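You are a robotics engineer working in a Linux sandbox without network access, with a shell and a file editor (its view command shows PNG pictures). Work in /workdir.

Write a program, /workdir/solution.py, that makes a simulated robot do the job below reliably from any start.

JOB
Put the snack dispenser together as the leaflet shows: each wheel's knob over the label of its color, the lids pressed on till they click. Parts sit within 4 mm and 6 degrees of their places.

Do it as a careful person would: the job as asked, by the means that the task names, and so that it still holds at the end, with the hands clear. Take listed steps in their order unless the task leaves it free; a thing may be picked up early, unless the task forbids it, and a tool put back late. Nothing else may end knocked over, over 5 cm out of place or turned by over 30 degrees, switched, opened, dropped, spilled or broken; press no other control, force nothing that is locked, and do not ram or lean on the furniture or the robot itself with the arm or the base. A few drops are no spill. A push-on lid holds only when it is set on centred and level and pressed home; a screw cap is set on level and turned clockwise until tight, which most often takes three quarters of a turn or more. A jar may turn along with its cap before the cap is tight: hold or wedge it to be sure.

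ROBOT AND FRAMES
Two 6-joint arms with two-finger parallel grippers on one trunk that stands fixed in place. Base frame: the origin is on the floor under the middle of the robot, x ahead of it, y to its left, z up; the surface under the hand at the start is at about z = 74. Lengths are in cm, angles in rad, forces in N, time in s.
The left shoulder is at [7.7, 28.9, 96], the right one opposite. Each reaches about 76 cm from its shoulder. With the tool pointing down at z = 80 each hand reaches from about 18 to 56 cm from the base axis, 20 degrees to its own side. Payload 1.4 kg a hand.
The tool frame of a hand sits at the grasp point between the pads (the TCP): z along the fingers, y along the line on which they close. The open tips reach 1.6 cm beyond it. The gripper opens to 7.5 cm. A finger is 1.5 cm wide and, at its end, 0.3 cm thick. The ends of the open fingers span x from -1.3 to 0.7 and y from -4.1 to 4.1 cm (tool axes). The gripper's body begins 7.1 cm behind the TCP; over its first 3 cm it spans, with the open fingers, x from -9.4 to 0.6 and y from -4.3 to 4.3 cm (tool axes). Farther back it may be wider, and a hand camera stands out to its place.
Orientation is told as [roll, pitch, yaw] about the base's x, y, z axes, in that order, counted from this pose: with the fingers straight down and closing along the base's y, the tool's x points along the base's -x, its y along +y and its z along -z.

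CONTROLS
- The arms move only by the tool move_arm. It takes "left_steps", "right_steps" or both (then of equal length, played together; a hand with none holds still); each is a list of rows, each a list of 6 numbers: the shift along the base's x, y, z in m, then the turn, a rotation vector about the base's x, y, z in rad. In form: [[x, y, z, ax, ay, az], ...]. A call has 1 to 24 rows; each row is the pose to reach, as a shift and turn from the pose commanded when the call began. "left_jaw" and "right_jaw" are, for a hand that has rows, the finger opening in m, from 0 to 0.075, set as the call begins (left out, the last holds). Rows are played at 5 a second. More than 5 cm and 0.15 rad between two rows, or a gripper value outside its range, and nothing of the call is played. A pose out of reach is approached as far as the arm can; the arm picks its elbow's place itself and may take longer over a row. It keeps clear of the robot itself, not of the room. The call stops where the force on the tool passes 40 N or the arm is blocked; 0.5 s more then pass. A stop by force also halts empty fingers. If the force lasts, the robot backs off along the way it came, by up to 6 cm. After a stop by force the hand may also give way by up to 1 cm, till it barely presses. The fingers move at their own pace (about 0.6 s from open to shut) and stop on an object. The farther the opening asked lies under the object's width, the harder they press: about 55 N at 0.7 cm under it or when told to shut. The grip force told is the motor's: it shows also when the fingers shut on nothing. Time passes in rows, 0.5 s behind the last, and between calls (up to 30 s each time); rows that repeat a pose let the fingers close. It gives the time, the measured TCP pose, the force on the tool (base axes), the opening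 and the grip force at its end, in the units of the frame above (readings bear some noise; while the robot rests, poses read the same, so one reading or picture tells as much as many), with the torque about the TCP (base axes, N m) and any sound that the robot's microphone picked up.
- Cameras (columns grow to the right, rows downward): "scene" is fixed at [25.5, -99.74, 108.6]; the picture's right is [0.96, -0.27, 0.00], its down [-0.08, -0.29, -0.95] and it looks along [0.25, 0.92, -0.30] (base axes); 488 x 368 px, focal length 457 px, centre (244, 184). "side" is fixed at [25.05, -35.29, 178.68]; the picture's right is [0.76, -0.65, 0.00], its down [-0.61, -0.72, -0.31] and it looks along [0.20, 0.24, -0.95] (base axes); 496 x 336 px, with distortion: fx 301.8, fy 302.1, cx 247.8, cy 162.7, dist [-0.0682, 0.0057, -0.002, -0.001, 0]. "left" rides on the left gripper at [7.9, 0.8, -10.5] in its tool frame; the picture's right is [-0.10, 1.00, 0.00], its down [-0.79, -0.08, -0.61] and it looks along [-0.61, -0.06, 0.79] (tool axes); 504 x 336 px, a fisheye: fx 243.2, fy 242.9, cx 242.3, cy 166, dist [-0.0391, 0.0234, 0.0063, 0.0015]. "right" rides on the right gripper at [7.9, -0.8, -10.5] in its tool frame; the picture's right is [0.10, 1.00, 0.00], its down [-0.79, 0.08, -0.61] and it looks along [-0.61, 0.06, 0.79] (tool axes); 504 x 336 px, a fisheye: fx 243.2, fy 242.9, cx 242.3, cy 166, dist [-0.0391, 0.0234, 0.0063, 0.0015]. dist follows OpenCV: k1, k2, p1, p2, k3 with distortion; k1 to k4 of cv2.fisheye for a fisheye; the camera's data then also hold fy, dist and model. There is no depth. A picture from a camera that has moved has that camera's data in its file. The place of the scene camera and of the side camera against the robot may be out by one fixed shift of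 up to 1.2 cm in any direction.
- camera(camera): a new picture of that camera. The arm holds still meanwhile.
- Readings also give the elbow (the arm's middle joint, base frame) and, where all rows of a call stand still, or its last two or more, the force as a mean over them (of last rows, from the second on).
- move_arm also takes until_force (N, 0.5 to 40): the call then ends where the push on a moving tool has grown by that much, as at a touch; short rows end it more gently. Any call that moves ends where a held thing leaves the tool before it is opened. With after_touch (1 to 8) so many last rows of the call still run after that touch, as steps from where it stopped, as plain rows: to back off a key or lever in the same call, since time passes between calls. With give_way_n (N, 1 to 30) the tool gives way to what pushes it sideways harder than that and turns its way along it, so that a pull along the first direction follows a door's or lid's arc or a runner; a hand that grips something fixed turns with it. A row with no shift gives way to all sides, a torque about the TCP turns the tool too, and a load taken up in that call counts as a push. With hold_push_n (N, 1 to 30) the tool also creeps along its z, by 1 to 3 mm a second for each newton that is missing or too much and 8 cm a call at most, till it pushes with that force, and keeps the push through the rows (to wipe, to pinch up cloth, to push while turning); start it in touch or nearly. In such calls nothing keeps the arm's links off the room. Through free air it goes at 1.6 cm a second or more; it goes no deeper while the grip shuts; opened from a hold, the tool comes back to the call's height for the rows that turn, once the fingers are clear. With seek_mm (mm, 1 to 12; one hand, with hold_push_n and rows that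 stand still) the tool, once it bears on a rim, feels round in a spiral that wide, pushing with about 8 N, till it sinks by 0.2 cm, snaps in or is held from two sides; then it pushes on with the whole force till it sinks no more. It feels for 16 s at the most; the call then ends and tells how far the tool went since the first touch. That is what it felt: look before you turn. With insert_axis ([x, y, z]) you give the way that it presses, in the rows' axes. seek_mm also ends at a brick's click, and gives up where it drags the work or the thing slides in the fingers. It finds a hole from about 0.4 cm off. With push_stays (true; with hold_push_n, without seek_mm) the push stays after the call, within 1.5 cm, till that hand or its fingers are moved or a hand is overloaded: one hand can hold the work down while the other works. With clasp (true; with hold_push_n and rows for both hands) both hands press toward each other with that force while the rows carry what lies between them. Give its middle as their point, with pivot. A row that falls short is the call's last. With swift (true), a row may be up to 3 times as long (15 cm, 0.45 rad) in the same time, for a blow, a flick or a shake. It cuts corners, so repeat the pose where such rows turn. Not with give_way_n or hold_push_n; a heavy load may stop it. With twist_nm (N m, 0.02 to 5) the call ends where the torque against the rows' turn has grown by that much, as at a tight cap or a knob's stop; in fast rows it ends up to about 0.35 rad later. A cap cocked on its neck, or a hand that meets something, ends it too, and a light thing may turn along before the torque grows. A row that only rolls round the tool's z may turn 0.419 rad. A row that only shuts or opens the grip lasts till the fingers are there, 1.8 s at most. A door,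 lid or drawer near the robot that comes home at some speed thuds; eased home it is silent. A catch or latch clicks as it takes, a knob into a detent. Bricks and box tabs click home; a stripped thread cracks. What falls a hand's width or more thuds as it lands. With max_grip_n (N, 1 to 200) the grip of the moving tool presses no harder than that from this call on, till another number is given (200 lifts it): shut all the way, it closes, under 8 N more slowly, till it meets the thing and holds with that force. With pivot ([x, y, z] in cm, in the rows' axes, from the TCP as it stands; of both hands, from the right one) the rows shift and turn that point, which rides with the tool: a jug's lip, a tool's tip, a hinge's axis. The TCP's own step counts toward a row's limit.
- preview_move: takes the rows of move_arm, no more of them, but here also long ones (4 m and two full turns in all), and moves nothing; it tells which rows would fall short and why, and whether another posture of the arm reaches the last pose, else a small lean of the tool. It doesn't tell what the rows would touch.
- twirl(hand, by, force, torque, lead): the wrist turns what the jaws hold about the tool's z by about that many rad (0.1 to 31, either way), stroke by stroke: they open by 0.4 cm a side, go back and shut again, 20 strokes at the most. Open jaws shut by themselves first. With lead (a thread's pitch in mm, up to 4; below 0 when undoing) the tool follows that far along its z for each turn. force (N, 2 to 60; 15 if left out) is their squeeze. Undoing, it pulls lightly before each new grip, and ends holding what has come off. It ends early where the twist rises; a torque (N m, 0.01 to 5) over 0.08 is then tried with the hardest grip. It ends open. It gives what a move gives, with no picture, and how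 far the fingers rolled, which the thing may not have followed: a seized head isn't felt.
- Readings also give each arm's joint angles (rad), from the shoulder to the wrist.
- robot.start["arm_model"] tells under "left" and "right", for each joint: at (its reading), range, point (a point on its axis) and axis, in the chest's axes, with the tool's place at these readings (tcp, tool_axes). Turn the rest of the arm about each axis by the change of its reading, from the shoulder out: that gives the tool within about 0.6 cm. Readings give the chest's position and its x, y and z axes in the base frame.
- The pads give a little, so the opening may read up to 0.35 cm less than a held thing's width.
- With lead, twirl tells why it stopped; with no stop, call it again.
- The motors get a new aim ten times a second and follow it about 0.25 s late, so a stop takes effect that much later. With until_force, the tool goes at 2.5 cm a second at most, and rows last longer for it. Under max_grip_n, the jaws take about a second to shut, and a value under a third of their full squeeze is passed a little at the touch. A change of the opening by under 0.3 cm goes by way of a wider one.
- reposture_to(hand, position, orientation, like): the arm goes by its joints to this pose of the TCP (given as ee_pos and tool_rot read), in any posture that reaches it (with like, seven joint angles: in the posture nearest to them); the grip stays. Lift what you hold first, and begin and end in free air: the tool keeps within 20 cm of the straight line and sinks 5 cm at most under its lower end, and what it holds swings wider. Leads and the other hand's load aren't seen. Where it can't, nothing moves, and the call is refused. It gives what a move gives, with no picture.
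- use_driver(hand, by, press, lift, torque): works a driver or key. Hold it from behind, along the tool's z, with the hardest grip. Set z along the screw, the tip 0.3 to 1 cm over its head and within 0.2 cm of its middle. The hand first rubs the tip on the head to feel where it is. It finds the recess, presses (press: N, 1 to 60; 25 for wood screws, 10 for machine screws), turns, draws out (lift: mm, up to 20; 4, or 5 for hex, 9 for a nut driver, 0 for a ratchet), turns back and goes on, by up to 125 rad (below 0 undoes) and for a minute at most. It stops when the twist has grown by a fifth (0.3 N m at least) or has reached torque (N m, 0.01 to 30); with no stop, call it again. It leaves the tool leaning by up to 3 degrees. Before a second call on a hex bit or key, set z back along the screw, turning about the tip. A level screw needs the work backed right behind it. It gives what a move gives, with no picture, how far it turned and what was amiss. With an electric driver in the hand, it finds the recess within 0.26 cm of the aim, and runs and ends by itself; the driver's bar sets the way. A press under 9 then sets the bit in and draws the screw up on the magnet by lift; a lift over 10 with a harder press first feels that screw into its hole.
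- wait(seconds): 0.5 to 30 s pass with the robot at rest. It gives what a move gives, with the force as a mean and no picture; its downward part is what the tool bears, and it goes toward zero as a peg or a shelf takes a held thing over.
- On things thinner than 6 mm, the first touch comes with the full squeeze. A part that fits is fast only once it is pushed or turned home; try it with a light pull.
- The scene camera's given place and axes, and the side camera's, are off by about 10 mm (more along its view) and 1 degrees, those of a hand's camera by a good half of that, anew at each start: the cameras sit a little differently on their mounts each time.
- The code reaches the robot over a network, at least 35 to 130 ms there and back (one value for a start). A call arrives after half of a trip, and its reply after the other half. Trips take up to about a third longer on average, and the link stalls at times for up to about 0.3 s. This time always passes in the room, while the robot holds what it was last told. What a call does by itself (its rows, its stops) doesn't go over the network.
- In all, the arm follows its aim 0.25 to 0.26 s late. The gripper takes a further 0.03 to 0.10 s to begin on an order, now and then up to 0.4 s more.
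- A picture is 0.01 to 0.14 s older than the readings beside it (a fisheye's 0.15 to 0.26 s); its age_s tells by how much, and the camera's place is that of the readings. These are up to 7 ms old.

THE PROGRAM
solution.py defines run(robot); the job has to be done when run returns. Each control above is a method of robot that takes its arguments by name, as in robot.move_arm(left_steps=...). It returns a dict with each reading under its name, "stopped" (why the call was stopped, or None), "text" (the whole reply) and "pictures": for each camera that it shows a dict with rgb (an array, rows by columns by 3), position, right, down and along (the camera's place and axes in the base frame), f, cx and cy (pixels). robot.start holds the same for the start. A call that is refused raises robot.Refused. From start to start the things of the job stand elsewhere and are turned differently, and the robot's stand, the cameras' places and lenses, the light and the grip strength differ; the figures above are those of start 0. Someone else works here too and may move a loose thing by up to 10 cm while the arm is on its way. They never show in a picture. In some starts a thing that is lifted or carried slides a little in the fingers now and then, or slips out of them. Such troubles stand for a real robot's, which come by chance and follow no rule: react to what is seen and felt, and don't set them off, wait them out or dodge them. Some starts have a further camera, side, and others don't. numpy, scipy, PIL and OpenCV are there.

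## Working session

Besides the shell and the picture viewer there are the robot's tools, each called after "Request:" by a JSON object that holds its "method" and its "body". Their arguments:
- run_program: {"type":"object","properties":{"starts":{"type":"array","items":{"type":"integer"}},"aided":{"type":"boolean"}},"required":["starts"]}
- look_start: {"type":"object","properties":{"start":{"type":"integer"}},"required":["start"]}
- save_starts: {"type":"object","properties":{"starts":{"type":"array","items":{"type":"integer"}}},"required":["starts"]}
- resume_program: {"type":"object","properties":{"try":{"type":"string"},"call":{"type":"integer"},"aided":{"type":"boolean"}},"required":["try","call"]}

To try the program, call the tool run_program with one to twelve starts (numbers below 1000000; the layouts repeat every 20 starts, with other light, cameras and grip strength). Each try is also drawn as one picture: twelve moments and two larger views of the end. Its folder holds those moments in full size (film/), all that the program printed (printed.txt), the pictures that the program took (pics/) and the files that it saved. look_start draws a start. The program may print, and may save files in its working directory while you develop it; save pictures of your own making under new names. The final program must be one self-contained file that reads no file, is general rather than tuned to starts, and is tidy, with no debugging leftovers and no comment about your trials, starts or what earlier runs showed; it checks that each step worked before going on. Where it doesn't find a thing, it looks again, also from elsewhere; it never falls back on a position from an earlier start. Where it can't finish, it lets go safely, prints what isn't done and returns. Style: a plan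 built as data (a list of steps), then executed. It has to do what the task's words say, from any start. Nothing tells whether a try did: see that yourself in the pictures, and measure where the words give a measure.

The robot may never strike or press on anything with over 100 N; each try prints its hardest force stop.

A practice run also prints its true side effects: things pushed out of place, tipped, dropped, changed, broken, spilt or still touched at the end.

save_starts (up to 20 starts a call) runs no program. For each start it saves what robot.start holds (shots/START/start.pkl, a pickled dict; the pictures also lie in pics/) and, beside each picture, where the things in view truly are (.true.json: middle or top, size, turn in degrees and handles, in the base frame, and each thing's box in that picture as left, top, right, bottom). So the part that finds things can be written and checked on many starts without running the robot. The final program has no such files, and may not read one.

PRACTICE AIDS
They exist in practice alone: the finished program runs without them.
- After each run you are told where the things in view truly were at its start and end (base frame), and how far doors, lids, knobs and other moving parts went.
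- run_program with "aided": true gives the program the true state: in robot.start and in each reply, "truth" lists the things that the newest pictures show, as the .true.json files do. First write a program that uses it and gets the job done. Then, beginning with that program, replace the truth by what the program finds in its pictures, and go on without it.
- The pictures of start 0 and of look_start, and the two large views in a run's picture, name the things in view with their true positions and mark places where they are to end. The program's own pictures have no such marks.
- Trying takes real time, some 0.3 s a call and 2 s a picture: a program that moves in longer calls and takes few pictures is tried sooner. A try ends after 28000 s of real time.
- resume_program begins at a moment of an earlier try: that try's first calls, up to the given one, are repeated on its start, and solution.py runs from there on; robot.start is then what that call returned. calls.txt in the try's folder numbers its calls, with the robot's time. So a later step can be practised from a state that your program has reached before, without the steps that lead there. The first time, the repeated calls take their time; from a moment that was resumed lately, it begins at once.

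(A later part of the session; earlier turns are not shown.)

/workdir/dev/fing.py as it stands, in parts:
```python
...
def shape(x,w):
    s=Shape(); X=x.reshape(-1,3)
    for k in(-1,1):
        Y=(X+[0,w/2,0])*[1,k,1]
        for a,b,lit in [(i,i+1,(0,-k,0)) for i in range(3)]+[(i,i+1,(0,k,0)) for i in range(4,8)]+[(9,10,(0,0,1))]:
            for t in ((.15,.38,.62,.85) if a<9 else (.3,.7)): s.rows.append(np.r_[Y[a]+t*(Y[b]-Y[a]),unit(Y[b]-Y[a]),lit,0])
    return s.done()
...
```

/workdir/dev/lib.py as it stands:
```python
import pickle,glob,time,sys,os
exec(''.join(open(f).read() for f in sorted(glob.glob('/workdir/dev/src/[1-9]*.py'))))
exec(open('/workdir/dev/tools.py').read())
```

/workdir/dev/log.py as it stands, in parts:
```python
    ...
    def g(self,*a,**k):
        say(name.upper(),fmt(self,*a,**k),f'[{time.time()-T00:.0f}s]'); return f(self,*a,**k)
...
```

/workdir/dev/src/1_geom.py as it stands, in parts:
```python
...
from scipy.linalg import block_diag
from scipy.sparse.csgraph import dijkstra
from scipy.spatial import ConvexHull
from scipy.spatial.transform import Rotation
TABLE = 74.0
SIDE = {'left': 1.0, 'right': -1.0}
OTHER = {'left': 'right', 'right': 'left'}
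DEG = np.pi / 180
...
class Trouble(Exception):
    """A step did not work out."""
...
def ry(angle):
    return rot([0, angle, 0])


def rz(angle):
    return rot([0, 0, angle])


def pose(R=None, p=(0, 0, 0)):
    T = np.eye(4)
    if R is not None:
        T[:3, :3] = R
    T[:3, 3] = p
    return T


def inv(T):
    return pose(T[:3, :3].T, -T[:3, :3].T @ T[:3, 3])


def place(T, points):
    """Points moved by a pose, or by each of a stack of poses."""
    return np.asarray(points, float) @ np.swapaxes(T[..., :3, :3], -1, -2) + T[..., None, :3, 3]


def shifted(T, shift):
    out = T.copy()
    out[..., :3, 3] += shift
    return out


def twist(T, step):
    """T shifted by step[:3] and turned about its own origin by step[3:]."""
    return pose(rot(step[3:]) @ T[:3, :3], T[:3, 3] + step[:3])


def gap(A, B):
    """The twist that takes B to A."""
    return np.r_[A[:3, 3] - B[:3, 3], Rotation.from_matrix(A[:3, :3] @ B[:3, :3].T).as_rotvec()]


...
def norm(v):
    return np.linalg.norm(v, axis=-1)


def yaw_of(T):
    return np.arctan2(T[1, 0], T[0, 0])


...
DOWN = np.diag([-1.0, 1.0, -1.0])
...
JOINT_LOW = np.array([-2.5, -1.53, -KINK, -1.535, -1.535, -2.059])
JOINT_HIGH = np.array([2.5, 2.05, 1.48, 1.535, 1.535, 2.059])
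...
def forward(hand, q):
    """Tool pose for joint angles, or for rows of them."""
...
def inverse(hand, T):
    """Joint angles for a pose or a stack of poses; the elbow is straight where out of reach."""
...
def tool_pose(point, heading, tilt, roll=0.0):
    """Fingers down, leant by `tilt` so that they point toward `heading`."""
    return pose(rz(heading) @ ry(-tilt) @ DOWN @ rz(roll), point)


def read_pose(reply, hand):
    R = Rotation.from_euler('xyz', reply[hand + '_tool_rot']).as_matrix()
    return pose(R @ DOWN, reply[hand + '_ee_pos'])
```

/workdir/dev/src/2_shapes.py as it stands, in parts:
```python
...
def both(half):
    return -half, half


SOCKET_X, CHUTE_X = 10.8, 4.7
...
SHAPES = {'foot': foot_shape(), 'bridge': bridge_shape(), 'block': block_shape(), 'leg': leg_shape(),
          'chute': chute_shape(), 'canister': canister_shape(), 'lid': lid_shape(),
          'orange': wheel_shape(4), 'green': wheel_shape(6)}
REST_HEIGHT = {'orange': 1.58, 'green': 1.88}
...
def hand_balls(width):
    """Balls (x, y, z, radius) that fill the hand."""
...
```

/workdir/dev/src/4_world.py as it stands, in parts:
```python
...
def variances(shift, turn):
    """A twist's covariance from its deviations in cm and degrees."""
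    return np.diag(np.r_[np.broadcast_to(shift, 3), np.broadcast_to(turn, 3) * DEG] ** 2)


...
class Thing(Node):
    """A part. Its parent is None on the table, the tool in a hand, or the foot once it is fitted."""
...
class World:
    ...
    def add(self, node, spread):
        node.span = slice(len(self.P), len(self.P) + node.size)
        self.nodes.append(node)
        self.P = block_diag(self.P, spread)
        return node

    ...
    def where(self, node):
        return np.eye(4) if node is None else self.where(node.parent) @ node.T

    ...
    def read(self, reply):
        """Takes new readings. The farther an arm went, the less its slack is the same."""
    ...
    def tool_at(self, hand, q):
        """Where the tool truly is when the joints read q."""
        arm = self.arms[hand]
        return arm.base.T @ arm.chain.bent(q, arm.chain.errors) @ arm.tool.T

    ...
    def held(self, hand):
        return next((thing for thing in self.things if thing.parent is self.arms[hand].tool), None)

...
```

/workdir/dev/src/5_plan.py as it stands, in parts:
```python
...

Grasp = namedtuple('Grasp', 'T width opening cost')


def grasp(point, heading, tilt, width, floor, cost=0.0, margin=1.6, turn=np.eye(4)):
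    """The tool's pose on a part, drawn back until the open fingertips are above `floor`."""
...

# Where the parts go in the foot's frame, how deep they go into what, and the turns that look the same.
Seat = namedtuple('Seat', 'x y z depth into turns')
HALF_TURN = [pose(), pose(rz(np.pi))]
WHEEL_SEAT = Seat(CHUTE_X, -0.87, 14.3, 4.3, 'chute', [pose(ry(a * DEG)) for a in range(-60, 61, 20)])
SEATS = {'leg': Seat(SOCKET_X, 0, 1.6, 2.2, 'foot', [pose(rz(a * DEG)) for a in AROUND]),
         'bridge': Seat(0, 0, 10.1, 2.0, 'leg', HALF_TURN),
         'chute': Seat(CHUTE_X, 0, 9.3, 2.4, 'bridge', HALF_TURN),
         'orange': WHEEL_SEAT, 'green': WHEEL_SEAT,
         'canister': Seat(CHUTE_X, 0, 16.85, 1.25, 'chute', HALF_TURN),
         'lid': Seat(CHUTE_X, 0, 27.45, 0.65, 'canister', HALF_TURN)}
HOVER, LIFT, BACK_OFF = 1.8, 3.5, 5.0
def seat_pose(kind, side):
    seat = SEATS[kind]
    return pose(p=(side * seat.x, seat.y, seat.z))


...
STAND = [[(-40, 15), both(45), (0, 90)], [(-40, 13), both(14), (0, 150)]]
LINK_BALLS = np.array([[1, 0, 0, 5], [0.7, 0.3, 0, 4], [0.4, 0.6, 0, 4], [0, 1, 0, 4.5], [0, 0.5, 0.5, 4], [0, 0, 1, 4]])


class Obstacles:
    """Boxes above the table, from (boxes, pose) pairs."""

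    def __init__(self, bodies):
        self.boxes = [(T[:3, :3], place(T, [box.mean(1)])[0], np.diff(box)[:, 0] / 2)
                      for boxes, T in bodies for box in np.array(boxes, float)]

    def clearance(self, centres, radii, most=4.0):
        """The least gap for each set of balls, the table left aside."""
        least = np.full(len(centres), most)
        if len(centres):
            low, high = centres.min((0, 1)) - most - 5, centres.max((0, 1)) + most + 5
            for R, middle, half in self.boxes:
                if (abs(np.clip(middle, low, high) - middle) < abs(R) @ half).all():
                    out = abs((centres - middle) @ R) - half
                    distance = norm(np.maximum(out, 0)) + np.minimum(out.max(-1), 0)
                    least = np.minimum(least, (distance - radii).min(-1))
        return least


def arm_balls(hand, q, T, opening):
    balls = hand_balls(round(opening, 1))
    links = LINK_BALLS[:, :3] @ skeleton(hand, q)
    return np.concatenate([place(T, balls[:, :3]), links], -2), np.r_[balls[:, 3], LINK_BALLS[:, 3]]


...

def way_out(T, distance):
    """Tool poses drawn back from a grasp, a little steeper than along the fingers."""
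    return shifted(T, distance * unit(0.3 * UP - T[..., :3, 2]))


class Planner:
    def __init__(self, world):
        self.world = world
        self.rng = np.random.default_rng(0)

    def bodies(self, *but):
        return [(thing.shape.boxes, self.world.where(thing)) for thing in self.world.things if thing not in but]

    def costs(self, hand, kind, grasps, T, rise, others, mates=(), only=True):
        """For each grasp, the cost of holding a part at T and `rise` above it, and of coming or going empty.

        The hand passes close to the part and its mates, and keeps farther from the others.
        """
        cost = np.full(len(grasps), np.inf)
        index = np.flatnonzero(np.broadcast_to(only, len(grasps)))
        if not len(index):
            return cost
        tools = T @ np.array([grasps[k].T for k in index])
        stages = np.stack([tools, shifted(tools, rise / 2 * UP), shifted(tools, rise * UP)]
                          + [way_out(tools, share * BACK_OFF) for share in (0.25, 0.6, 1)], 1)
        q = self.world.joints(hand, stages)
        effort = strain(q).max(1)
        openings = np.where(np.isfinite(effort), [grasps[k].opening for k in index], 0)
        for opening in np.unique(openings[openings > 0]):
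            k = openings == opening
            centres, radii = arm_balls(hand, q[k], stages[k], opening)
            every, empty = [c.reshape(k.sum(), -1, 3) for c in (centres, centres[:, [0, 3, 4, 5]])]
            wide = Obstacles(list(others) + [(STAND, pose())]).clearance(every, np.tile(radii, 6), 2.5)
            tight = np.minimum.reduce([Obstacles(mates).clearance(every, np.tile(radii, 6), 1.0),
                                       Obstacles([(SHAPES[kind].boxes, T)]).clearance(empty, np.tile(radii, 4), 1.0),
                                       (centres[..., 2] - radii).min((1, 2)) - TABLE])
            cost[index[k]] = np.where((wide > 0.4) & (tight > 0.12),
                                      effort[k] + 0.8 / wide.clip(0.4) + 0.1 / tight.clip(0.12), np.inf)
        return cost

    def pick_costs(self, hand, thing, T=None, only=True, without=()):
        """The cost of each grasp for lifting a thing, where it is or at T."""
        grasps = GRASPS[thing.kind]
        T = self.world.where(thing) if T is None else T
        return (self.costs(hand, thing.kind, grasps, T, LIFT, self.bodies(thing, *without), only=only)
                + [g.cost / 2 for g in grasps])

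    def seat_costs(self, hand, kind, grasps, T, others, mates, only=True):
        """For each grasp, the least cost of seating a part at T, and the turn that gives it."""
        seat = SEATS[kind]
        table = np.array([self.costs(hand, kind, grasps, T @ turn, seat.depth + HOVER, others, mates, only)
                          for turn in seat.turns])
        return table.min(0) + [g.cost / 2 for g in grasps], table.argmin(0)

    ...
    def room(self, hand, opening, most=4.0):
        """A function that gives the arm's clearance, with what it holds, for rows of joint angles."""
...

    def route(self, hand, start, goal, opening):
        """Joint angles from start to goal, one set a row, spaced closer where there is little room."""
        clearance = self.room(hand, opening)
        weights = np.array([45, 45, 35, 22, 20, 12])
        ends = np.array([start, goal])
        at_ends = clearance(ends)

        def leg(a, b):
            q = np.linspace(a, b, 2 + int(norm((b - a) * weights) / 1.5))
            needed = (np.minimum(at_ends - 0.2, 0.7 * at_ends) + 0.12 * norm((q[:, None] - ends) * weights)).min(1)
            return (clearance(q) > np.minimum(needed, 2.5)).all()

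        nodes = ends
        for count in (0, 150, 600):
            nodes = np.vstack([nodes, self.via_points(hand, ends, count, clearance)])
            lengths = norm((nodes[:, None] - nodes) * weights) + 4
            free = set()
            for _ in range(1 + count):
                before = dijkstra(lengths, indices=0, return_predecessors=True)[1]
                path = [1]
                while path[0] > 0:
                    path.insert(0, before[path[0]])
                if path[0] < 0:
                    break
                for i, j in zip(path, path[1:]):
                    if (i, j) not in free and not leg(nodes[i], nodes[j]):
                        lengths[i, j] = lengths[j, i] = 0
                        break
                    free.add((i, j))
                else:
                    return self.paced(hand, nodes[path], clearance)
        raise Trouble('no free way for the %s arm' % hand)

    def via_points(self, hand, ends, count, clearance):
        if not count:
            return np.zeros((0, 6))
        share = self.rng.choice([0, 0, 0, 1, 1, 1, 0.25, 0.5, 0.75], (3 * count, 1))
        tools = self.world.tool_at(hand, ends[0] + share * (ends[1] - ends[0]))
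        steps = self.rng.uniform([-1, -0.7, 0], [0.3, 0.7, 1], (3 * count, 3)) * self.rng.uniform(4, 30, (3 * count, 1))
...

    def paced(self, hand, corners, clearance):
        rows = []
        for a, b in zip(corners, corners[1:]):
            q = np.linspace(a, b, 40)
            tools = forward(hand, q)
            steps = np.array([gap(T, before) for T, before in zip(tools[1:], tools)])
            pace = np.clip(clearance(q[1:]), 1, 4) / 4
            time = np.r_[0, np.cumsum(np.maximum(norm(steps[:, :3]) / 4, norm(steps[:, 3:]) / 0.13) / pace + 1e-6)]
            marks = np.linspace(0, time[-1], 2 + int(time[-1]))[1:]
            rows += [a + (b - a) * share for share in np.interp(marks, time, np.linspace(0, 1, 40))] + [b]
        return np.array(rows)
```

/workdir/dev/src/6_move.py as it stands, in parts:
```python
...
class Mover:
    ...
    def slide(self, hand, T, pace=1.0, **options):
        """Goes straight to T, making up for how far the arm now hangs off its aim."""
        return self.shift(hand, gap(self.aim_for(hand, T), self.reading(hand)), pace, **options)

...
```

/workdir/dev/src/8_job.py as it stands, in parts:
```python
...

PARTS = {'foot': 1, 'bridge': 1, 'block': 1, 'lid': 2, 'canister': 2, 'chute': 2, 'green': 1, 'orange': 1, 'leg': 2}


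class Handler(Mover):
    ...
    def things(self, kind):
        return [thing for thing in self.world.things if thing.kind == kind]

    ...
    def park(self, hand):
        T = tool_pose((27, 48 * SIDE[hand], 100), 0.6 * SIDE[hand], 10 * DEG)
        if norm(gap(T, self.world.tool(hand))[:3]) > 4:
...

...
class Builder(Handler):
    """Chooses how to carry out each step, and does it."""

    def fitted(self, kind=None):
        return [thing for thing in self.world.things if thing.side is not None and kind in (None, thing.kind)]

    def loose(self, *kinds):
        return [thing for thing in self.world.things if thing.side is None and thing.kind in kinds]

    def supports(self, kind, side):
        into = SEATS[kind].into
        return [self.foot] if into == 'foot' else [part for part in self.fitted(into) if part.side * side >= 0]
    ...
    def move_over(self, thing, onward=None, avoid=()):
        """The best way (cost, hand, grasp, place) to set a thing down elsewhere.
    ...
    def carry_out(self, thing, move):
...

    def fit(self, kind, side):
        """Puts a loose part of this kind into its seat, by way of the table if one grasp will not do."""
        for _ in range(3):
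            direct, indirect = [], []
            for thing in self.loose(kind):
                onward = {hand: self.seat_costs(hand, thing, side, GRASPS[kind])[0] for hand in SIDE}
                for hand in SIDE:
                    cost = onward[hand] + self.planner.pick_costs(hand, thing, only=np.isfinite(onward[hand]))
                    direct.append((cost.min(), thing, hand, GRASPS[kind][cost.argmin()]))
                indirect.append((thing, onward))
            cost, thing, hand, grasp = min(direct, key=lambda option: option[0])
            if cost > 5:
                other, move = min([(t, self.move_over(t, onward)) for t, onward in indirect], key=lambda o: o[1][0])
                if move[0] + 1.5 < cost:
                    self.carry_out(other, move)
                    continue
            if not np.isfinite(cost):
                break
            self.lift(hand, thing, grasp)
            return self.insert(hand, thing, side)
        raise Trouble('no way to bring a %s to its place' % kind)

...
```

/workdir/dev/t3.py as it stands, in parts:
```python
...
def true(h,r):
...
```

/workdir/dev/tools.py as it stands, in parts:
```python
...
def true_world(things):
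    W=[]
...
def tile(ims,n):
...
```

```bash
cd /workdir/dev; python3 - <<'EOF'
s=open('src/5_plan.py').read()
a=s.index('Grasp = namedtuple'); b=s.index('# Where the parts go')
ob=s[s.index('class Obstacles:'):s.index('def arm_balls')]
wo=s[s.index('def way_out'):s.index('class Planner')]
s=s.replace(ob,'').replace(wo,'')
a=s.index('Grasp = namedtuple'); b=s.index('# Where the parts go')
s=s[:a]+'''Grasp = namedtuple('Grasp', 'T width opening cost')


'''+ob+wo+'''def grasp(point, heading, tilt, width, floor=0.0, cost=0.0, margin=1.6, roll=0):
    """The tool's pose on a part, drawn back until the open fingertips are above `floor`."""
    opening = min(7.5, width + margin)
    T = pose(ry(roll * DEG)) @ tool_pose(point, heading * DEG, tilt * DEG)
    tips = place(T, list(product((-0.7, 0.7), both(opening / 2 + 0.3), (1.6,))))
    T = shifted(T, T[:3, 2] * max(0, floor - tips[:, 2].min()) / T[2, 2])
    return Grasp(T, width, opening, cost + ((tilt - 15) / 45) ** 2 + (roll / 30) ** 2)


def clear_of(kind, grasps):
    """The grasps in which the open hand keeps off the part itself."""
    part = Obstacles([(SHAPES[kind].boxes, pose())])

    def clearance(g):
        balls = hand_balls(round(g.opening, 1))
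        tools = np.array([way_out(g.T, distance) for distance in (0, 1.2, 2.5)])
        return part.clearance(place(tools, balls[:, :3]), balls[:, 3]).min()
    return [g for g in grasps if clearance(g) > 0.1]


def wheel_grasps(kind, paddles, span):
    """By the knob; or, only to bring it nearer, across the paddles or by one of them."""
    floor = 0.3 - REST_HEIGHT[kind]
    knob, others = [], []
    for heading, tilt in product((-90, 90), (-30, -20, -10, 0, 15, 30, 37, 44)):
        ahead = tool_pose((0, 0, 0), heading * DEG, tilt * DEG)[:3, 2]
        point = (0, -3.35 if heading > 0 else -3.15, 0) - 0.8 * ahead
        knob += [grasp(point, heading, tilt, 2.5, floor, 0, 1.2, roll) for roll in (-25, -12, 0, 12, 25)]
    for heading, tilt in product((-90, 90), (0, 15, 30, 45)):
        ahead = tool_pose((0, 0, 0), heading * DEG, tilt * DEG)[:3, 2]
        others.append(grasp((0, 0.9, 0.3), heading, tilt, span, floor, 3))
        others += [grasp((0, 0.9, 1.15) - 1.6 * ahead, heading, tilt, 0.2, floor, 4, 1.2, roll)
                   for roll in both(180 / paddles)]
    return clear_of(kind, knob) + others


def canister_grasps():
    """Across the canister, or by one of its end walls."""
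    across = [grasp(rz(heading * DEG) @ [-2.0 * (tilt > 50), 0, 9], heading, tilt, 5.86)
              for heading in (0, 180) for tilt in range(-30, 81, 10)]
    wall = [grasp(rz(heading * DEG) @ [0.5 * (tilt > 50), side * 4.07, 10.4 + 0.5 * (tilt > 50)],
                  heading, tilt, 0.3, cost=2, margin=2)
            for heading, tilt, side in product((90, 270), (0, 15, 30, 45, 55, 62, 69), (-1, 1))]
    return clear_of('canister', across + wall)


AROUND = range(0, 360, 15)
GRASPS = {
    'foot': clear_of('foot', [grasp((x, 0, 3.3), heading, tilt, 3.1, 2.1)
                              for x, heading, tilt in product(both(SOCKET_X), AROUND, (0, 15, 30, 45))]),
    'leg': [grasp((0, 0, 7), heading, tilt, 2.0, margin=2) for heading, tilt in product(AROUND, (10, 20, 30, 40, 50))],
    'bridge': clear_of('bridge', [grasp((0, 0, 1.2), heading, tilt, 5.6, 0.3)
                                  for heading, tilt in product((0, 180), range(-20, 41, 10))]),
    'chute': clear_of('chute', [grasp((0, 0, 7.2), heading, tilt, 5.6 if heading % 180 else 5.2,
                                      cost=0 if heading % 180 else 0.5)
                                for heading, tilt in product((0, 90, 180, 270), range(-30, 71, 10))]),
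    'canister': canister_grasps(),
    'lid': [grasp((0, 0, 2.4), heading, tilt, 2.1, 1.25) for heading, tilt in product(AROUND, (0, 10, 20, 30, 40))],
    'orange': wheel_grasps('orange', 4, 3.2),
    'green': wheel_grasps('green', 6, 4.2),
}

'''+s[b:]
s=s.replace("""            every, empty = [c.reshape(k.sum(), -1, 3) for c in (centres, centres[:, [0, 3, 4, 5]])]
            wide = Obstacles(list(others) + [(STAND, pose())]).clearance(every, np.tile(radii, 6), 2.5)
            tight = np.minimum.reduce([Obstacles(mates).clearance(every, np.tile(radii, 6), 1.0),
                                       Obstacles([(SHAPES[kind].boxes, T)]).clearance(empty, np.tile(radii, 4), 1.0),
                                       (centres[..., 2] - radii).min((1, 2)) - TABLE])
""","""            centres, radii = centres.reshape(k.sum(), -1, 3), np.tile(radii, 6)
            wide = Obstacles(list(others) + [(STAND, pose())]).clearance(centres, radii, 2.5)
            tight = np.minimum(Obstacles(mates).clearance(centres, radii, 1.0), (centres[..., 2] - radii).min(1) - TABLE)
""")
s=s.replace("def costs(self, hand, kind, grasps,","def costs(self, hand, grasps,").replace("self.costs(hand, thing.kind, grasps","self.costs(hand, grasps").replace("self.costs(hand, kind, grasps","self.costs(hand, grasps")
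s=s.replace("The hand passes close to the part and its mates, and keeps farther from the others.","The hand may pass close to the part's mates, and keeps farther from the others.")
# faster clearance
a=s.index('class Obstacles:'); b=s.index('def way_out')
s=s[:a]+'''class Obstacles:
    """Boxes, from (boxes, pose) pairs."""

    def __init__(self, bodies):
        self.boxes = [(T[:3, :3], T[:3, :3] @ box.mean(1) + T[:3, 3], (box[:, 1] - box[:, 0]) / 2)
                      for boxes, T in bodies for box in np.asarray(boxes, float)]

    def clearance(self, centres, radii, most=4.0):
        """The least gap, up to `most`, for each set of balls."""
        gaps = np.full(centres.shape[:2], most)
        radii = np.broadcast_to(radii, gaps.shape)
        x, y, z = np.ascontiguousarray(centres.transpose(2, 0, 1))
        for R, middle, half in self.boxes:
            reach = abs(R) @ half + most
            near = np.nonzero((z - radii < middle[2] + reach[2]) & (abs(x - middle[0]) - radii < reach[0])
                              & (abs(y - middle[1]) - radii < reach[1]))
            out = abs((centres[near] - middle) @ R) - half
            distance = norm(np.maximum(out, 0)) + np.minimum(out.max(-1), 0)
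            gaps[near] = np.minimum(gaps[near], distance - radii[near])
        return gaps.min(1)


'''+s[b:]
open('src/5_plan.py','w').write(s)

s=open('src/8_job.py').read()
a=s.index('    def fit(self, kind, side):')
s=s[:a]+'''    def site_cost(self, F):
        """How hard the parts are to seat with the foot at F, and which side's part of a pair goes first."""
        mates, total, orders = [(self.foot.shape.boxes, F)], 0.0, {}
        others = [(thing.shape.boxes, self.world.where(thing)) for thing in self.things('block')]

        def cost(kind, side, beside):
            T = F @ seat_pose(kind, side)
            home = 'right' if kind in ('leg', 'lid') else 'left'
            grasps = GRASPS[kind]
            turns = SEATS[kind].turns[:1] if kind in ('leg', 'lid', 'bridge', 'chute', 'canister') else SEATS[kind].turns
            least = np.inf
            for hand, extra in ((home, 0), (OTHER[home], 2.5 * (kind != 'bridge'))):
                for turn in turns if least > extra + 1 else ():
                    costs = self.planner.costs(hand, grasps, T @ turn, SEATS[kind].depth + HOVER, others, mates + beside)
                    least = min(least, extra + (costs + [g.cost for g in grasps]).min())
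            return least

        for kind in ('leg', 'bridge', 'chute', 'orange', 'green', 'canister', 'lid'):
            sides = [0] if kind == 'bridge' else [self.labels[kind]] if kind in self.labels else [-1, 1]
            bodies = {side: (SHAPES[kind].boxes, F @ seat_pose(kind, side)) for side in sides}
            if len(sides) == 1:
                total += cost(kind, sides[0], [])
            else:
                total += min(cost(kind, first, []) + cost(kind, -first, [bodies[first]]) for first in sides)
            if not np.isfinite(total):
                break
            mates += bodies.values()
        return total

    def drags(self):
        """Ways to slide the foot, as (cost, poses, things in the way), cheapest first."""
        world, foot = self.world, self.foot
        start = world.where(foot)
        fixed = self.things('block') + self.things('leg')
        movable = [thing for thing in world.things if thing is not foot and thing not in fixed]
        share = np.linspace(0, 1, 13)
        early, late = np.minimum(2 * share, 1), np.maximum(2 * share - 1, 0)
        paths, costs = [], []
        for x, y, turn, (along, around) in product(range(36, 49, 3), range(-6, 7, 3), range(-105, 106, 15),
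                                                  ((share, share), (early, late), (late, early))):
            shift = np.r_[(x, y) - start[:2, 3], 0]
            path = np.tile(start, (len(share), 1, 1))
            path[:, :3, :3] = Rotation.from_euler('z', around[:, None] * turn * DEG).as_matrix() @ start[:3, :3]
            paths.append(shifted(path, along[:, None] * shift))
            costs.append(2 + norm(shift) / 10 + abs(turn) / 60 + 0.3 * (along is not share))
        paths, costs = np.array(paths), np.array(costs)
        rim = foot.shape.skin[foot.shape.skin[:, 2] == 0]
        rim = rim[(abs(rim[:, :2]) > (12, 6)).any(1)]
        swept = place(paths, rim).reshape(len(paths), -1, 3)

        def touches(thing):
            body = Obstacles([(thing.shape.boxes, world.where(thing))])
            return body.clearance(swept, 0) < min(1.6, body.clearance(place(start, rim)[None], 0)[0] - 0.3)
        allowed = (swept[..., 0].max(1) < max(60, place(start, rim)[:, 0].max() + 0.3)) & (swept[..., 0].min(1) > 23)
        allowed &= ~np.any([touches(thing) for thing in fixed], 0)
        blocked = np.array([touches(thing) for thing in movable]).T
        costs = costs + 3 * blocked.sum(1)
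        return [(costs[k], paths[k], [thing for thing, hit in zip(movable, blocked[k]) if hit])
                for k in np.argsort(costs) if allowed[k]]

    def plan_site(self):
        """The best drag of the foot as (poses, things in the way, hand, grasp), or None to leave it."""
        foot, planner = self.foot, self.planner
        least, best, sites = self.site_cost(self.world.where(foot)), None, {}
        for cost, path, blockers in self.drags():
            if cost + EASY_SITE > least or len(sites) > 40 and best:
                break
            key = path[-1].round(2).tobytes()
            if cost + sites.get(key, 0) > least:
                continue
            others, grips = planner.bodies(foot, *blockers), []
            for hand in SIDE:
                worst = np.zeros(len(GRASPS['foot']))
                for T in path[[0, 12, 6, 3, 9]]:
                    worst = np.maximum(worst, planner.costs(hand, GRASPS['foot'], T, 0, others, only=np.isfinite(worst)))
                worst = worst + [g.cost / 2 for g in GRASPS['foot']]
                grips.append((worst.min(), hand, GRASPS['foot'][worst.argmin()]))
            effort, hand, grasp = min(grips, key=lambda grip: grip[0])
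            if cost + effort + EASY_SITE < least:
                if key not in sites:
                    sites[key] = self.site_cost(path[-1])
                if cost + effort + sites[key] < least:
                    least, best = cost + effort + sites[key], (path, blockers, hand, grasp)
        return best

    def place_foot(self):
        """Slides the foot to where the arms can build on it, unless it lies well as it is."""
        for _ in range(3):
            drag = self.plan_site()
            if drag is None:
                return
            path, blockers, hand, grasp = drag
            lane = [([[both(15), both(9), (0, 30)]], T) for T in path[::2]]
            for thing in blockers:
                self.carry_out(thing, self.move_over(thing, avoid=lane))
            self.grip(hand, self.foot, grasp)
            for T in path[1:]:
                if not self.slide(hand, T @ inv(self.foot.T), 0.8, until_force=25):
                    break
            self.rest(hand, self.foot)
            if norm(gap(self.world.where(self.foot), path[-1]) * [1, 1, 1, 0, 0, 12]) < 2:
                return

    def fit_pair(self, kind):
        """Fits the parts of a kind that are still loose, first the one that the other would hinder most."""
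        sides = [side for side in (-1, 1) if side not in [part.side for part in self.fitted(kind)]]
        F = self.world.where(self.foot)

        def hindered(side):
            mates = self.planner.bodies(*[t for t in self.world.things if t.side is None])
            mates.append((SHAPES[kind].boxes, F @ seat_pose(kind, -side)))
            hand = max(SIDE, key=lambda h: SIDE[h] * sum(self.world.where(t)[1, 3] for t in self.loose(kind)))
            return -self.planner.seat_costs(hand, kind, GRASPS[kind], F @ seat_pose(kind, side), [], mates)[0].min()
        for side in sorted(sides, key=hindered):
            self.fit(kind, side)

'''+s[a:]
s=s.replace("'orange': 1, 'leg': 2}\n","'orange': 1, 'leg': 2}\nEASY_SITE = 7.0\n")
s=s.replace('''    """Chooses how to carry out each step, and does it."""
''','''    """Chooses how to carry out each step, and does it."""
    labels = {'orange': -1, 'green': 1}
''')
open('src/8_job.py','w').write(s)
EOF
cat > fake.py <<'EOF'
exec(open('/workdir/dev/lib.py').read())
import json
def truth_of(s):
    out={}
    for f in glob.glob(f'/workdir/shots/{s}/pics/*.true.json'):
        d=json.load(open(f)); d=d if isinstance(d,list) else d['things']
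        for t in d: out[(t['name'],tuple(t['centre']))]=t
    return list(out.values())
class Fake:
    def __init__(s,k):
        s.start=pickle.load(open(f'/workdir/shots/{k}/start.pkl','rb')); s.r=dict(s.start); s.T={h:read_pose(s.r,h) for h in SIDE}; s.rows=0; s.b=None
    def move_arm(s,**a):
        r=dict(s.r,stopped=None,text='')
        for h in SIDE:
            if h+'_steps' in a:
                st=np.array(a[h+'_steps']); s.rows+=len(st)+3
                d=np.diff(np.vstack([np.zeros(6),st]),axis=0); assert norm(d[:,:3]).max()<.05
                Rs=Rotation.from_rotvec(np.vstack([np.zeros(3),st[:,3:]])); assert (Rs[1:]*Rs[:-1].inv()).magnitude().max()<.15
                s.T[h]=T=twist(s.T[h],st[-1]*[100,100,100,1,1,1]); r[h+'_ee_pos']=T[:3,3]; r[h+'_tool_rot']=Rotation.from_matrix(T[:3,:3]@DOWN).as_euler('xyz')
                if h+'_jaw' in a: r[h+'_width']=a[h+'_jaw']*100 or s.w
        s.r=r; return r
class Dry(Builder):
    def look(s,hand,*a,**k): return list(s.world.things)
    def press(s,*a): pass
    def grip(s,h,t,g):
        s.robot.w=g.width; s.note.append(f"{t.kind[:3]}{h[0].upper()}{np.degrees(np.arccos(-(s.world.where(t)@g.T)[2,2])):.0f}{'p' if g.width<1 else 'x' if g.cost>3 else ''}"); super().grip(h,t,g)
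    def set_down(s,h,t,T): s.note[-1]+='>T'; super().set_down(h,t,T)
    def rest(s,h,t):
        super().rest(h,t)
        if t.kind=='foot': s.note[-1]+=f'>({t.T[0,3]:.0f},{t.T[1,3]:.0f},{yaw_of(t.T)/DEG:.0f})'
    def watch(s,*a,**k):
        ok=super().watch(*a,**k)
        if not ok: s.note[-1]+='(nowatch)'
        return ok
def dry(k):
    t0=time.time(); R=Fake(k); s=Dry(R); W=s.world; s.note=[]
    for n,T in true_world(truth_of(k)): W.things.append(W.add(Thing(n,T),variances((.1,.1,.01),(.1,.1,.7))))
    try:
        for h in SIDE: s.park(h)
        s.place_foot(); s.note.append(f'[{time.time()-t0:.0f}s]'); s.fit_pair('leg'); s.fit('bridge',0); s.fit_pair('chute'); s.fit('orange',-1); s.fit('green',1); s.fit_pair('canister'); s.fit_pair('lid')
    except Trouble as e: s.note.append('TROUBLE '+str(e))
    print(k,f'{time.time()-t0:.0f}s sim{R.rows/5:.0f}',' '.join(s.note),flush=True); return s
if __name__=='__main__':
    for k in sys.argv[1:]: dry(int(k))
EOF
cd /workdir; export OMP_NUM_THREADS=1 OPENBLAS_NUM_THREADS=1; (timeout 550 python3 dev/fake.py 0 2 4 6 8 10 12 14 16 18 > /tmp/f0.txt 2>&1 &  timeout 550 python3 dev/fake.py 5 1 3 7 9 11 13 15 17 19 > /tmp/f1.txt 2>&1; wait); cat /tmp/f0.txt /tmp/f1.txt | cut -c1-330
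```

```text
0 8s sim167 briR20>T fooR15>(45,-3,-85) [5s] legR20 legR20 briR20 chuL40 TROUBLE no way to bring a chute to its place
2 14s sim431 fooR15>(48,-3,120) [3s] legR20 legR20 briR20>T briR20>T briL20 chuL40 chuL50 oraL15>T oraL0 greL0 canL50 canL30 lidR40 lidR40
4 6s sim95 fooL15>(48,6,-180) [2s] legL30 legR10 briR30 TROUBLE no free way for the right arm
6 8s sim206 briR20>T fooL30>(45,0,155) [6s] legR30 legR30 briR20 chuL30 chuL30 TROUBLE no way to bring a orange to its place
8 9s sim208 fooL15>(48,0,120) [1s] legR20 legR20 briR20>T briL30 chuL10>T chuL40 chuL20 TROUBLE no free way for the left arm
10 9s sim410 fooL15>(48,0,121) [3s] legR20 legR20 briL30 chuL20>T chuL40 chuL30 oraL27>T oraL0 greL0 canL50 canL30 lidR40 lidR40
12 10s sim162 [1s] legR30 legR20 briL30 chuL40 chuL30 oraL32>T TROUBLE no free way for the left arm
14 13s sim430 fooR15>(48,-3,-64) [5s] legR30 legR20 briR10>T briL30 chuL10>T chuL40 chuL40 oraL37 greL15>T greL0 canL50 canL40 lidR40 lidR40
16 11s sim371 fooL15>(48,-3,-52) [1s] legR20 legR20 briL30 chuL40 chuL20 oraL0 greL37 canL50 canL60 lidR40 lidR40
18 16s sim260 briL20>T fooR15>(45,3,-76) [5s] legR30 legR20 briL20 chuL30 chuL20 oraL37 greL39>T greL20 TROUBLE no free way for the left arm
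5 13s sim167 [0s] legR30 legR20 briR20 chuL40 chuL20 oraL32>T TROUBLE no free way for the left arm
1 10s sim296 [4s] legR20 legR20 briR30 chuL20>T chuR20 chuL60 oraL37 greL37>T greR37 canR62p TROUBLE no way to bring a canister to its place
3 12s sim217 fooR15>(45,3,-53) [3s] legR20 legR20 briR0>T briL10 chuL30 chuL20 oraL0 TROUBLE no free way for the left arm
7 11s sim97 fooR15>(48,-3,-177) [5s] legR40 legR20 briR20 TROUBLE no free way for the right arm
9 5s sim150 briR10>T fooR30>(42,6,-46) [3s] legR30 legR20 briR20>T briR10>T briR10>T TROUBLE no way to bring a bridge to its place
11 9s sim193 briL40>T fooR30>(42,-3,-61) [7s] legR30 legR20 briL20 chuL40>T chuL30 TROUBLE no way to bring a chute to its place
13 24s sim298 canL20>T fooL15>(48,-3,-65) [7s] legR20 legR20 briL40 chuL40 chuL30 oraL0 greL12 canL50 TROUBLE no free way for the left arm
15 14s sim340 [1s] legR30 legR20 briR20 chuL40 chuL20 oraL15>T oraL12 greL15>T greL0 canL55p canL62p lidR40 TROUBLE no free way for the right arm
17 9s sim15 [2s] legR20 TROUBLE no free way for the right arm
19 20s sim213 briR20>T fooR15>(45,-0,-59) [6s] legR20 legR20 briR10 chuL30 chuL20 oraL39 TROUBLE no free way for the left arm
```

```bash
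cd /workdir; cat > dev/t6.py <<'EOF'
__name__='x'; exec(open('/workdir/dev/fake.py').read())
import traceback
_r=Planner.route
def route(self,hand,a,b,o):
    try: return _r(self,hand,a,b,o)
    except Trouble:
        cl=self.room(hand,o); e=np.array([a,b]); print([f.name for f in traceback.extract_stack()[-5:-1]],hand,'held',self.world.held(hand) and self.world.held(hand).kind,'ends',cl(e),self.world.tool_at(hand,e)[:,:3,3].round(0).tolist(),e.round(1).tolist(),'via',len(self.via_points(hand,e,150,cl))); raise
Planner.route=route
for k in sys.argv[1:]: dry(int(k))
EOF
python3 dev/t6.py 4 8 12 3 17 15 2>&1 | cut -c1-300
```

```text
['dry', 'fit', 'insert', 'travel'] right held bridge ends [2.16 1.81] [[26.0, -5.0, 80.0], [48.0, 6.0, 90.0]] [[0.8, 0.2, 0.8, 0.0, 0.3, -0.5], [0.8, 0.9, -0.8, 1.0, -0.4, 0.7]] via 58
4 5s sim95 fooL15>(48,6,-180) [1s] legL30 legR10 briR30 TROUBLE no free way for the right arm
['fit_pair', 'fit', 'insert', 'travel'] left held chute ends [3.46 1.8 ] [[32.0, 37.0, 85.0], [46.0, 4.0, 95.0]] [[0.3, -0.0, 0.8, 0.4, -0.1, 0.2], [-0.6, 0.7, -0.5, 1.1, -0.2, 0.5]] via 150
8 11s sim208 fooL15>(48,0,120) [1s] legR20 legR20 briR20>T briL30 chuL10>T chuL40 chuL20 TROUBLE no free way for the left arm
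['carry_out', 'set_down', 'set_down', 'travel'] left held orange ends [1.28 3.48] [[65.0, 18.0, 80.0], [34.0, 6.0, 80.0]] [[-0.2, 1.1, -0.8, 0.7, -0.3, 0.9], [-0.7, 0.3, 0.7, -0.0, -0.2, 0.7]] via 124
12 11s sim162 [1s] legR30 legR20 briL30 chuL40 chuL30 oraL32>T TROUBLE no free way for the left arm
['dry', 'fit', 'insert', 'travel'] left held orange ends [ 3.48 -0.15] [[42.0, 47.0, 80.0], [39.0, 5.0, 95.0]] [[0.5, 0.8, -0.2, 0.9, -0.0, -0.3], [-0.7, -0.1, 1.0, -0.4, -0.2, 1.7]] via 150
3 11s sim217 fooR15>(45,3,-53) [3s] legR20 legR20 briR0>T briL10 chuL30 chuL20 oraL0 TROUBLE no free way for the left arm
['fit_pair', 'fit', 'insert', 'travel'] right held leg ends [1.3 1.8] [[49.0, -35.0, 85.0], [45.0, 2.0, 87.0]] [[-0.1, 0.6, -0.0, 0.8, -0.3, 0.9], [0.7, 0.8, -0.4, 0.8, 0.0, -0.0]] via 150
17 7s sim15 [1s] legR20 TROUBLE no free way for the right arm
['fit_pair', 'fit', 'insert', 'travel'] right held lid ends [3.11 1.85] [[33.0, -29.0, 80.0], [45.0, 3.0, 107.0]] [[-0.2, 0.3, 0.8, 0.5, 0.7, -1.6], [0.7, 0.5, -0.7, 1.0, -0.0, 0.0]] via 150
15 11s sim340 [0s] legR30 legR20 briR20 chuL40 chuL20 oraL15>T oraL12 greL15>T greL0 canL55p canL62p lidR40 TROUBLE no free way for the right arm
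```

```bash
cd /workdir; python3 - <<'EOF'
s=open('dev/src/5_plan.py').read()
a=s.index('    def route(self'); b=s.index('    def paced(self')
s=s[:a]+'''    def route(self, hand, start, goal, opening):
        """Joint angles from start to goal, one set a row, spaced closer where there is little room."""
        clearance = self.room(hand, opening)
        ends = np.array([start, goal])
        spots, tight = forward(hand, ends)[:, :3, 3], clearance(ends)
        for wanted in (2.5, 1.6, 1.0):
            def free(a, b):
                q = np.linspace(a, b, 2 + int(norm((b - a) * JOINT_REACH) / 1.5))
                away = norm(forward(hand, q)[:, None, :3, 3] - spots)
                needed = (np.minimum(tight - 0.2, 0.7 * tight) + wanted / 20 * away).min(1)
                return (clearance(q) > np.minimum(needed, wanted)).all()
            corners = [start, goal] if free(start, goal) else self.grow(hand, ends, free)
            if corners:
                short = corners[:1]
                while short[-1] is not corners[-1]:
                    later = corners[1 + [corner is short[-1] for corner in corners].index(True):]
                    short.append(next((c for c in later[:0:-1] if free(short[-1], c)), later[0]))
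                return self.paced(hand, short, clearance)
        raise Trouble('no free way for the %s arm' % hand)

    def grow(self, hand, ends, free):
        """Grows paths from both ends, mostly upward, till two of them can be joined."""
        trees = [[[end]] for end in ends]
        for k in range(500):
            mine, other = trees[k % 2], trees[1 - k % 2]
            path = mine[self.rng.integers(len(mine))]
            step = self.rng.uniform([-1, -0.7, 0], [0.4, 0.7, 1.3]) * self.rng.uniform(2, 14)
            q = path[-1] + (ends[1 - k % 2] - path[-1]) * self.rng.choice([0, 0, 0.2, 0.5])
            q = inverse(hand, shifted(forward(hand, q), step))
            q = np.clip(q, JOINT_LOW + [0.1, 0.1, 0.33, 0.1, 0.1, 0.1], JOINT_HIGH - 0.1)
            if len(path) < 5 and free(path[-1], q):
                mine.append(path + [q])
                for match in sorted(other, key=lambda p: norm((p[-1] - q) * JOINT_REACH))[:2]:
                    if free(q, match[-1]):
                        return (mine[-1] + match[::-1])[::-1 if k % 2 else 1]
        return None

'''.replace('match','meeting')+s[b:]
s=s.replace("LINK_BALLS = ","JOINT_REACH = np.array([45, 45, 35, 22, 20, 12])\nLINK_BALLS = ")
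s=s.replace("Seat(CHUTE_X, -0.87, 14.3, 4.3,","Seat(CHUTE_X, -0.87, 14.3, 5.9,")
open('dev/src/5_plan.py','w').write(s)
s=open('dev/src/1_geom.py').read().replace("from scipy.sparse.csgraph import dijkstra\n","")
open('dev/src/1_geom.py','w').write(s)
s=open('dev/t6.py').read().replace(",'via',len(self.via_points(hand,e,150,cl))","")
open('dev/t6.py','w').write(s)
EOF
cat > dev/all.sh <<'EOF'
#!/bin/bash
cd /workdir; export OMP_NUM_THREADS=1 OPENBLAS_NUM_THREADS=1; (timeout 560 python3 dev/t6.py 0 1 2 3 4 5 6 7 8 9 > /tmp/f0.txt 2>&1 &  timeout 560 python3 dev/t6.py 10 11 12 13 14 15 16 17 18 19 > /tmp/f1.txt 2>&1; wait); cat /tmp/f0.txt /tmp/f1.txt | cut -c1-300
EOF
chmod +x dev/all.sh; dev/all.sh
```

```text
0 6s sim164 briR20>T fooR15>(45,-3,-85) [5s] legR20 legR20 briR20 chuL40 TROUBLE no way to bring a chute to its place
1 13s sim452 chuL20>T fooR15>(48,-6,-71) [5s] legR20 legR20 briR30 chuL40 chuL30 oraL37 greL37>T greR45 canL60 canR80>T canL40 lidR40 lidR40
2 7s sim443 fooR15>(48,-3,120) [3s] legR20 legR20 briR20>T briR20>T briL20 chuL40 chuL50 oraL15>T oraL0 greL0 canL50 canL30 lidR40 lidR40
3 5s sim416 fooR15>(45,3,-53) [2s] legR20 legR20 briR20>T briL20 chuL30 chuL20 oraL0 greL10 canL40 canL30 lidR40 lidR40
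['lift', 'grip', 'grip', 'travel'] left held None ends [4.   2.84] [[27.0, 48.0, 100.0], [35.0, -14.0, 81.0]] [[0.7, 0.0, 0.1, 1.2, -0.0, 0.1], [-0.9, 0.9, -0.4, 0.8, -0.7, 1.1]]
4 10s sim366 fooL15>(48,6,-180) [1s] legL30 legR10 briR30 chuL30 chuL20 oraL10 greL37>T greL10 canL40 canL40 lidR10>T lidL40 TROUBLE no free way for the left arm
5 6s sim405 [0s] legR30 legR20 briR20 chuL40 chuL20 oraL32>T oraR37 greL15>T greR37 canL50 canL40 lidR40 lidR40
6 6s sim206 briR20>T fooL30>(45,0,155) [5s] legR30 legR30 briR20 chuL30 chuL30 TROUBLE no way to bring a orange to its place
7 7s sim403 fooR15>(48,-3,-177) [5s] legR40 legR20 briR20 chuL50 chuL30 oraL15>T oraL37 greL38 canR40 canL45p lidR40 lidR40
8 5s sim444 fooL15>(48,0,120) [1s] legR20 legR20 briR10>T briL40 chuL10>T chuL40 chuL20 oraL49>T oraL0 greL12 canL50 canL30 lidR40 lidR40
9 4s sim153 briR10>T fooR30>(42,6,-46) [3s] legR30 legR20 briR20>T briR20>T briR20>T TROUBLE no way to bring a bridge to its place
10 7s sim424 fooL15>(48,0,121) [3s] legR20 legR20 briL30 chuL20>T chuL40 chuL30 oraL27>T oraL0 greL0 canL50 canL30 lidR40 lidR40
11 8s sim194 briL40>T fooR30>(42,-3,-61) [6s] legR30 legR20 briL20 chuL40>T chuL30 TROUBLE no way to bring a chute to its place
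12 4s sim213 [1s] legR30 legR20 briL30 chuL40 chuL30 oraL32>T oraR45 TROUBLE no way to bring a green to its place
13 10s sim412 canL20>T fooL15>(48,-3,-65) [7s] legR20 legR20 briL40 chuL40 chuL30 oraL0 greL12 canL50 canL55p lidR40 lidR40
14 9s sim435 fooR15>(48,-3,-64) [5s] legR30 legR20 briR20>T briL30 chuL10>T chuL40 chuL40 oraL37 greL15>T greL0 canL50 canL40 lidR40 lidR40
15 5s sim407 fooR15>(45,-0,98) [1s] legR30 legR20 briR20 chuL30 chuL10 oraL15>T oraL12 greL15>T greL0 canL55p canL62p lidR40 lidR30
16 4s sim399 fooL15>(48,-3,-52) [1s] legR20 legR20 briL30 chuL40 chuL20 oraL0 greL15>T greL0 canL50 canL60 lidR40 lidR40
17 5s sim407 [1s] legR20 legR20 briR20 chuL50 chuL70>T chuR20 oraL16 greL30>T greR37 canL60 canL55p lidR40 lidR30
18 7s sim400 briL20>T fooR15>(45,3,-76) [3s] legR30 legR20 briL20 chuL30 chuL20 oraL37 greL25>T greL37 canL40 canL30 lidR40 lidR40
19 7s sim400 briR20>T fooR15>(45,-0,-59) [5s] legR20 legR20 briR10 chuL30 chuL20 oraL39 greL0 canL40 canL30 lidR40 lidR40
```

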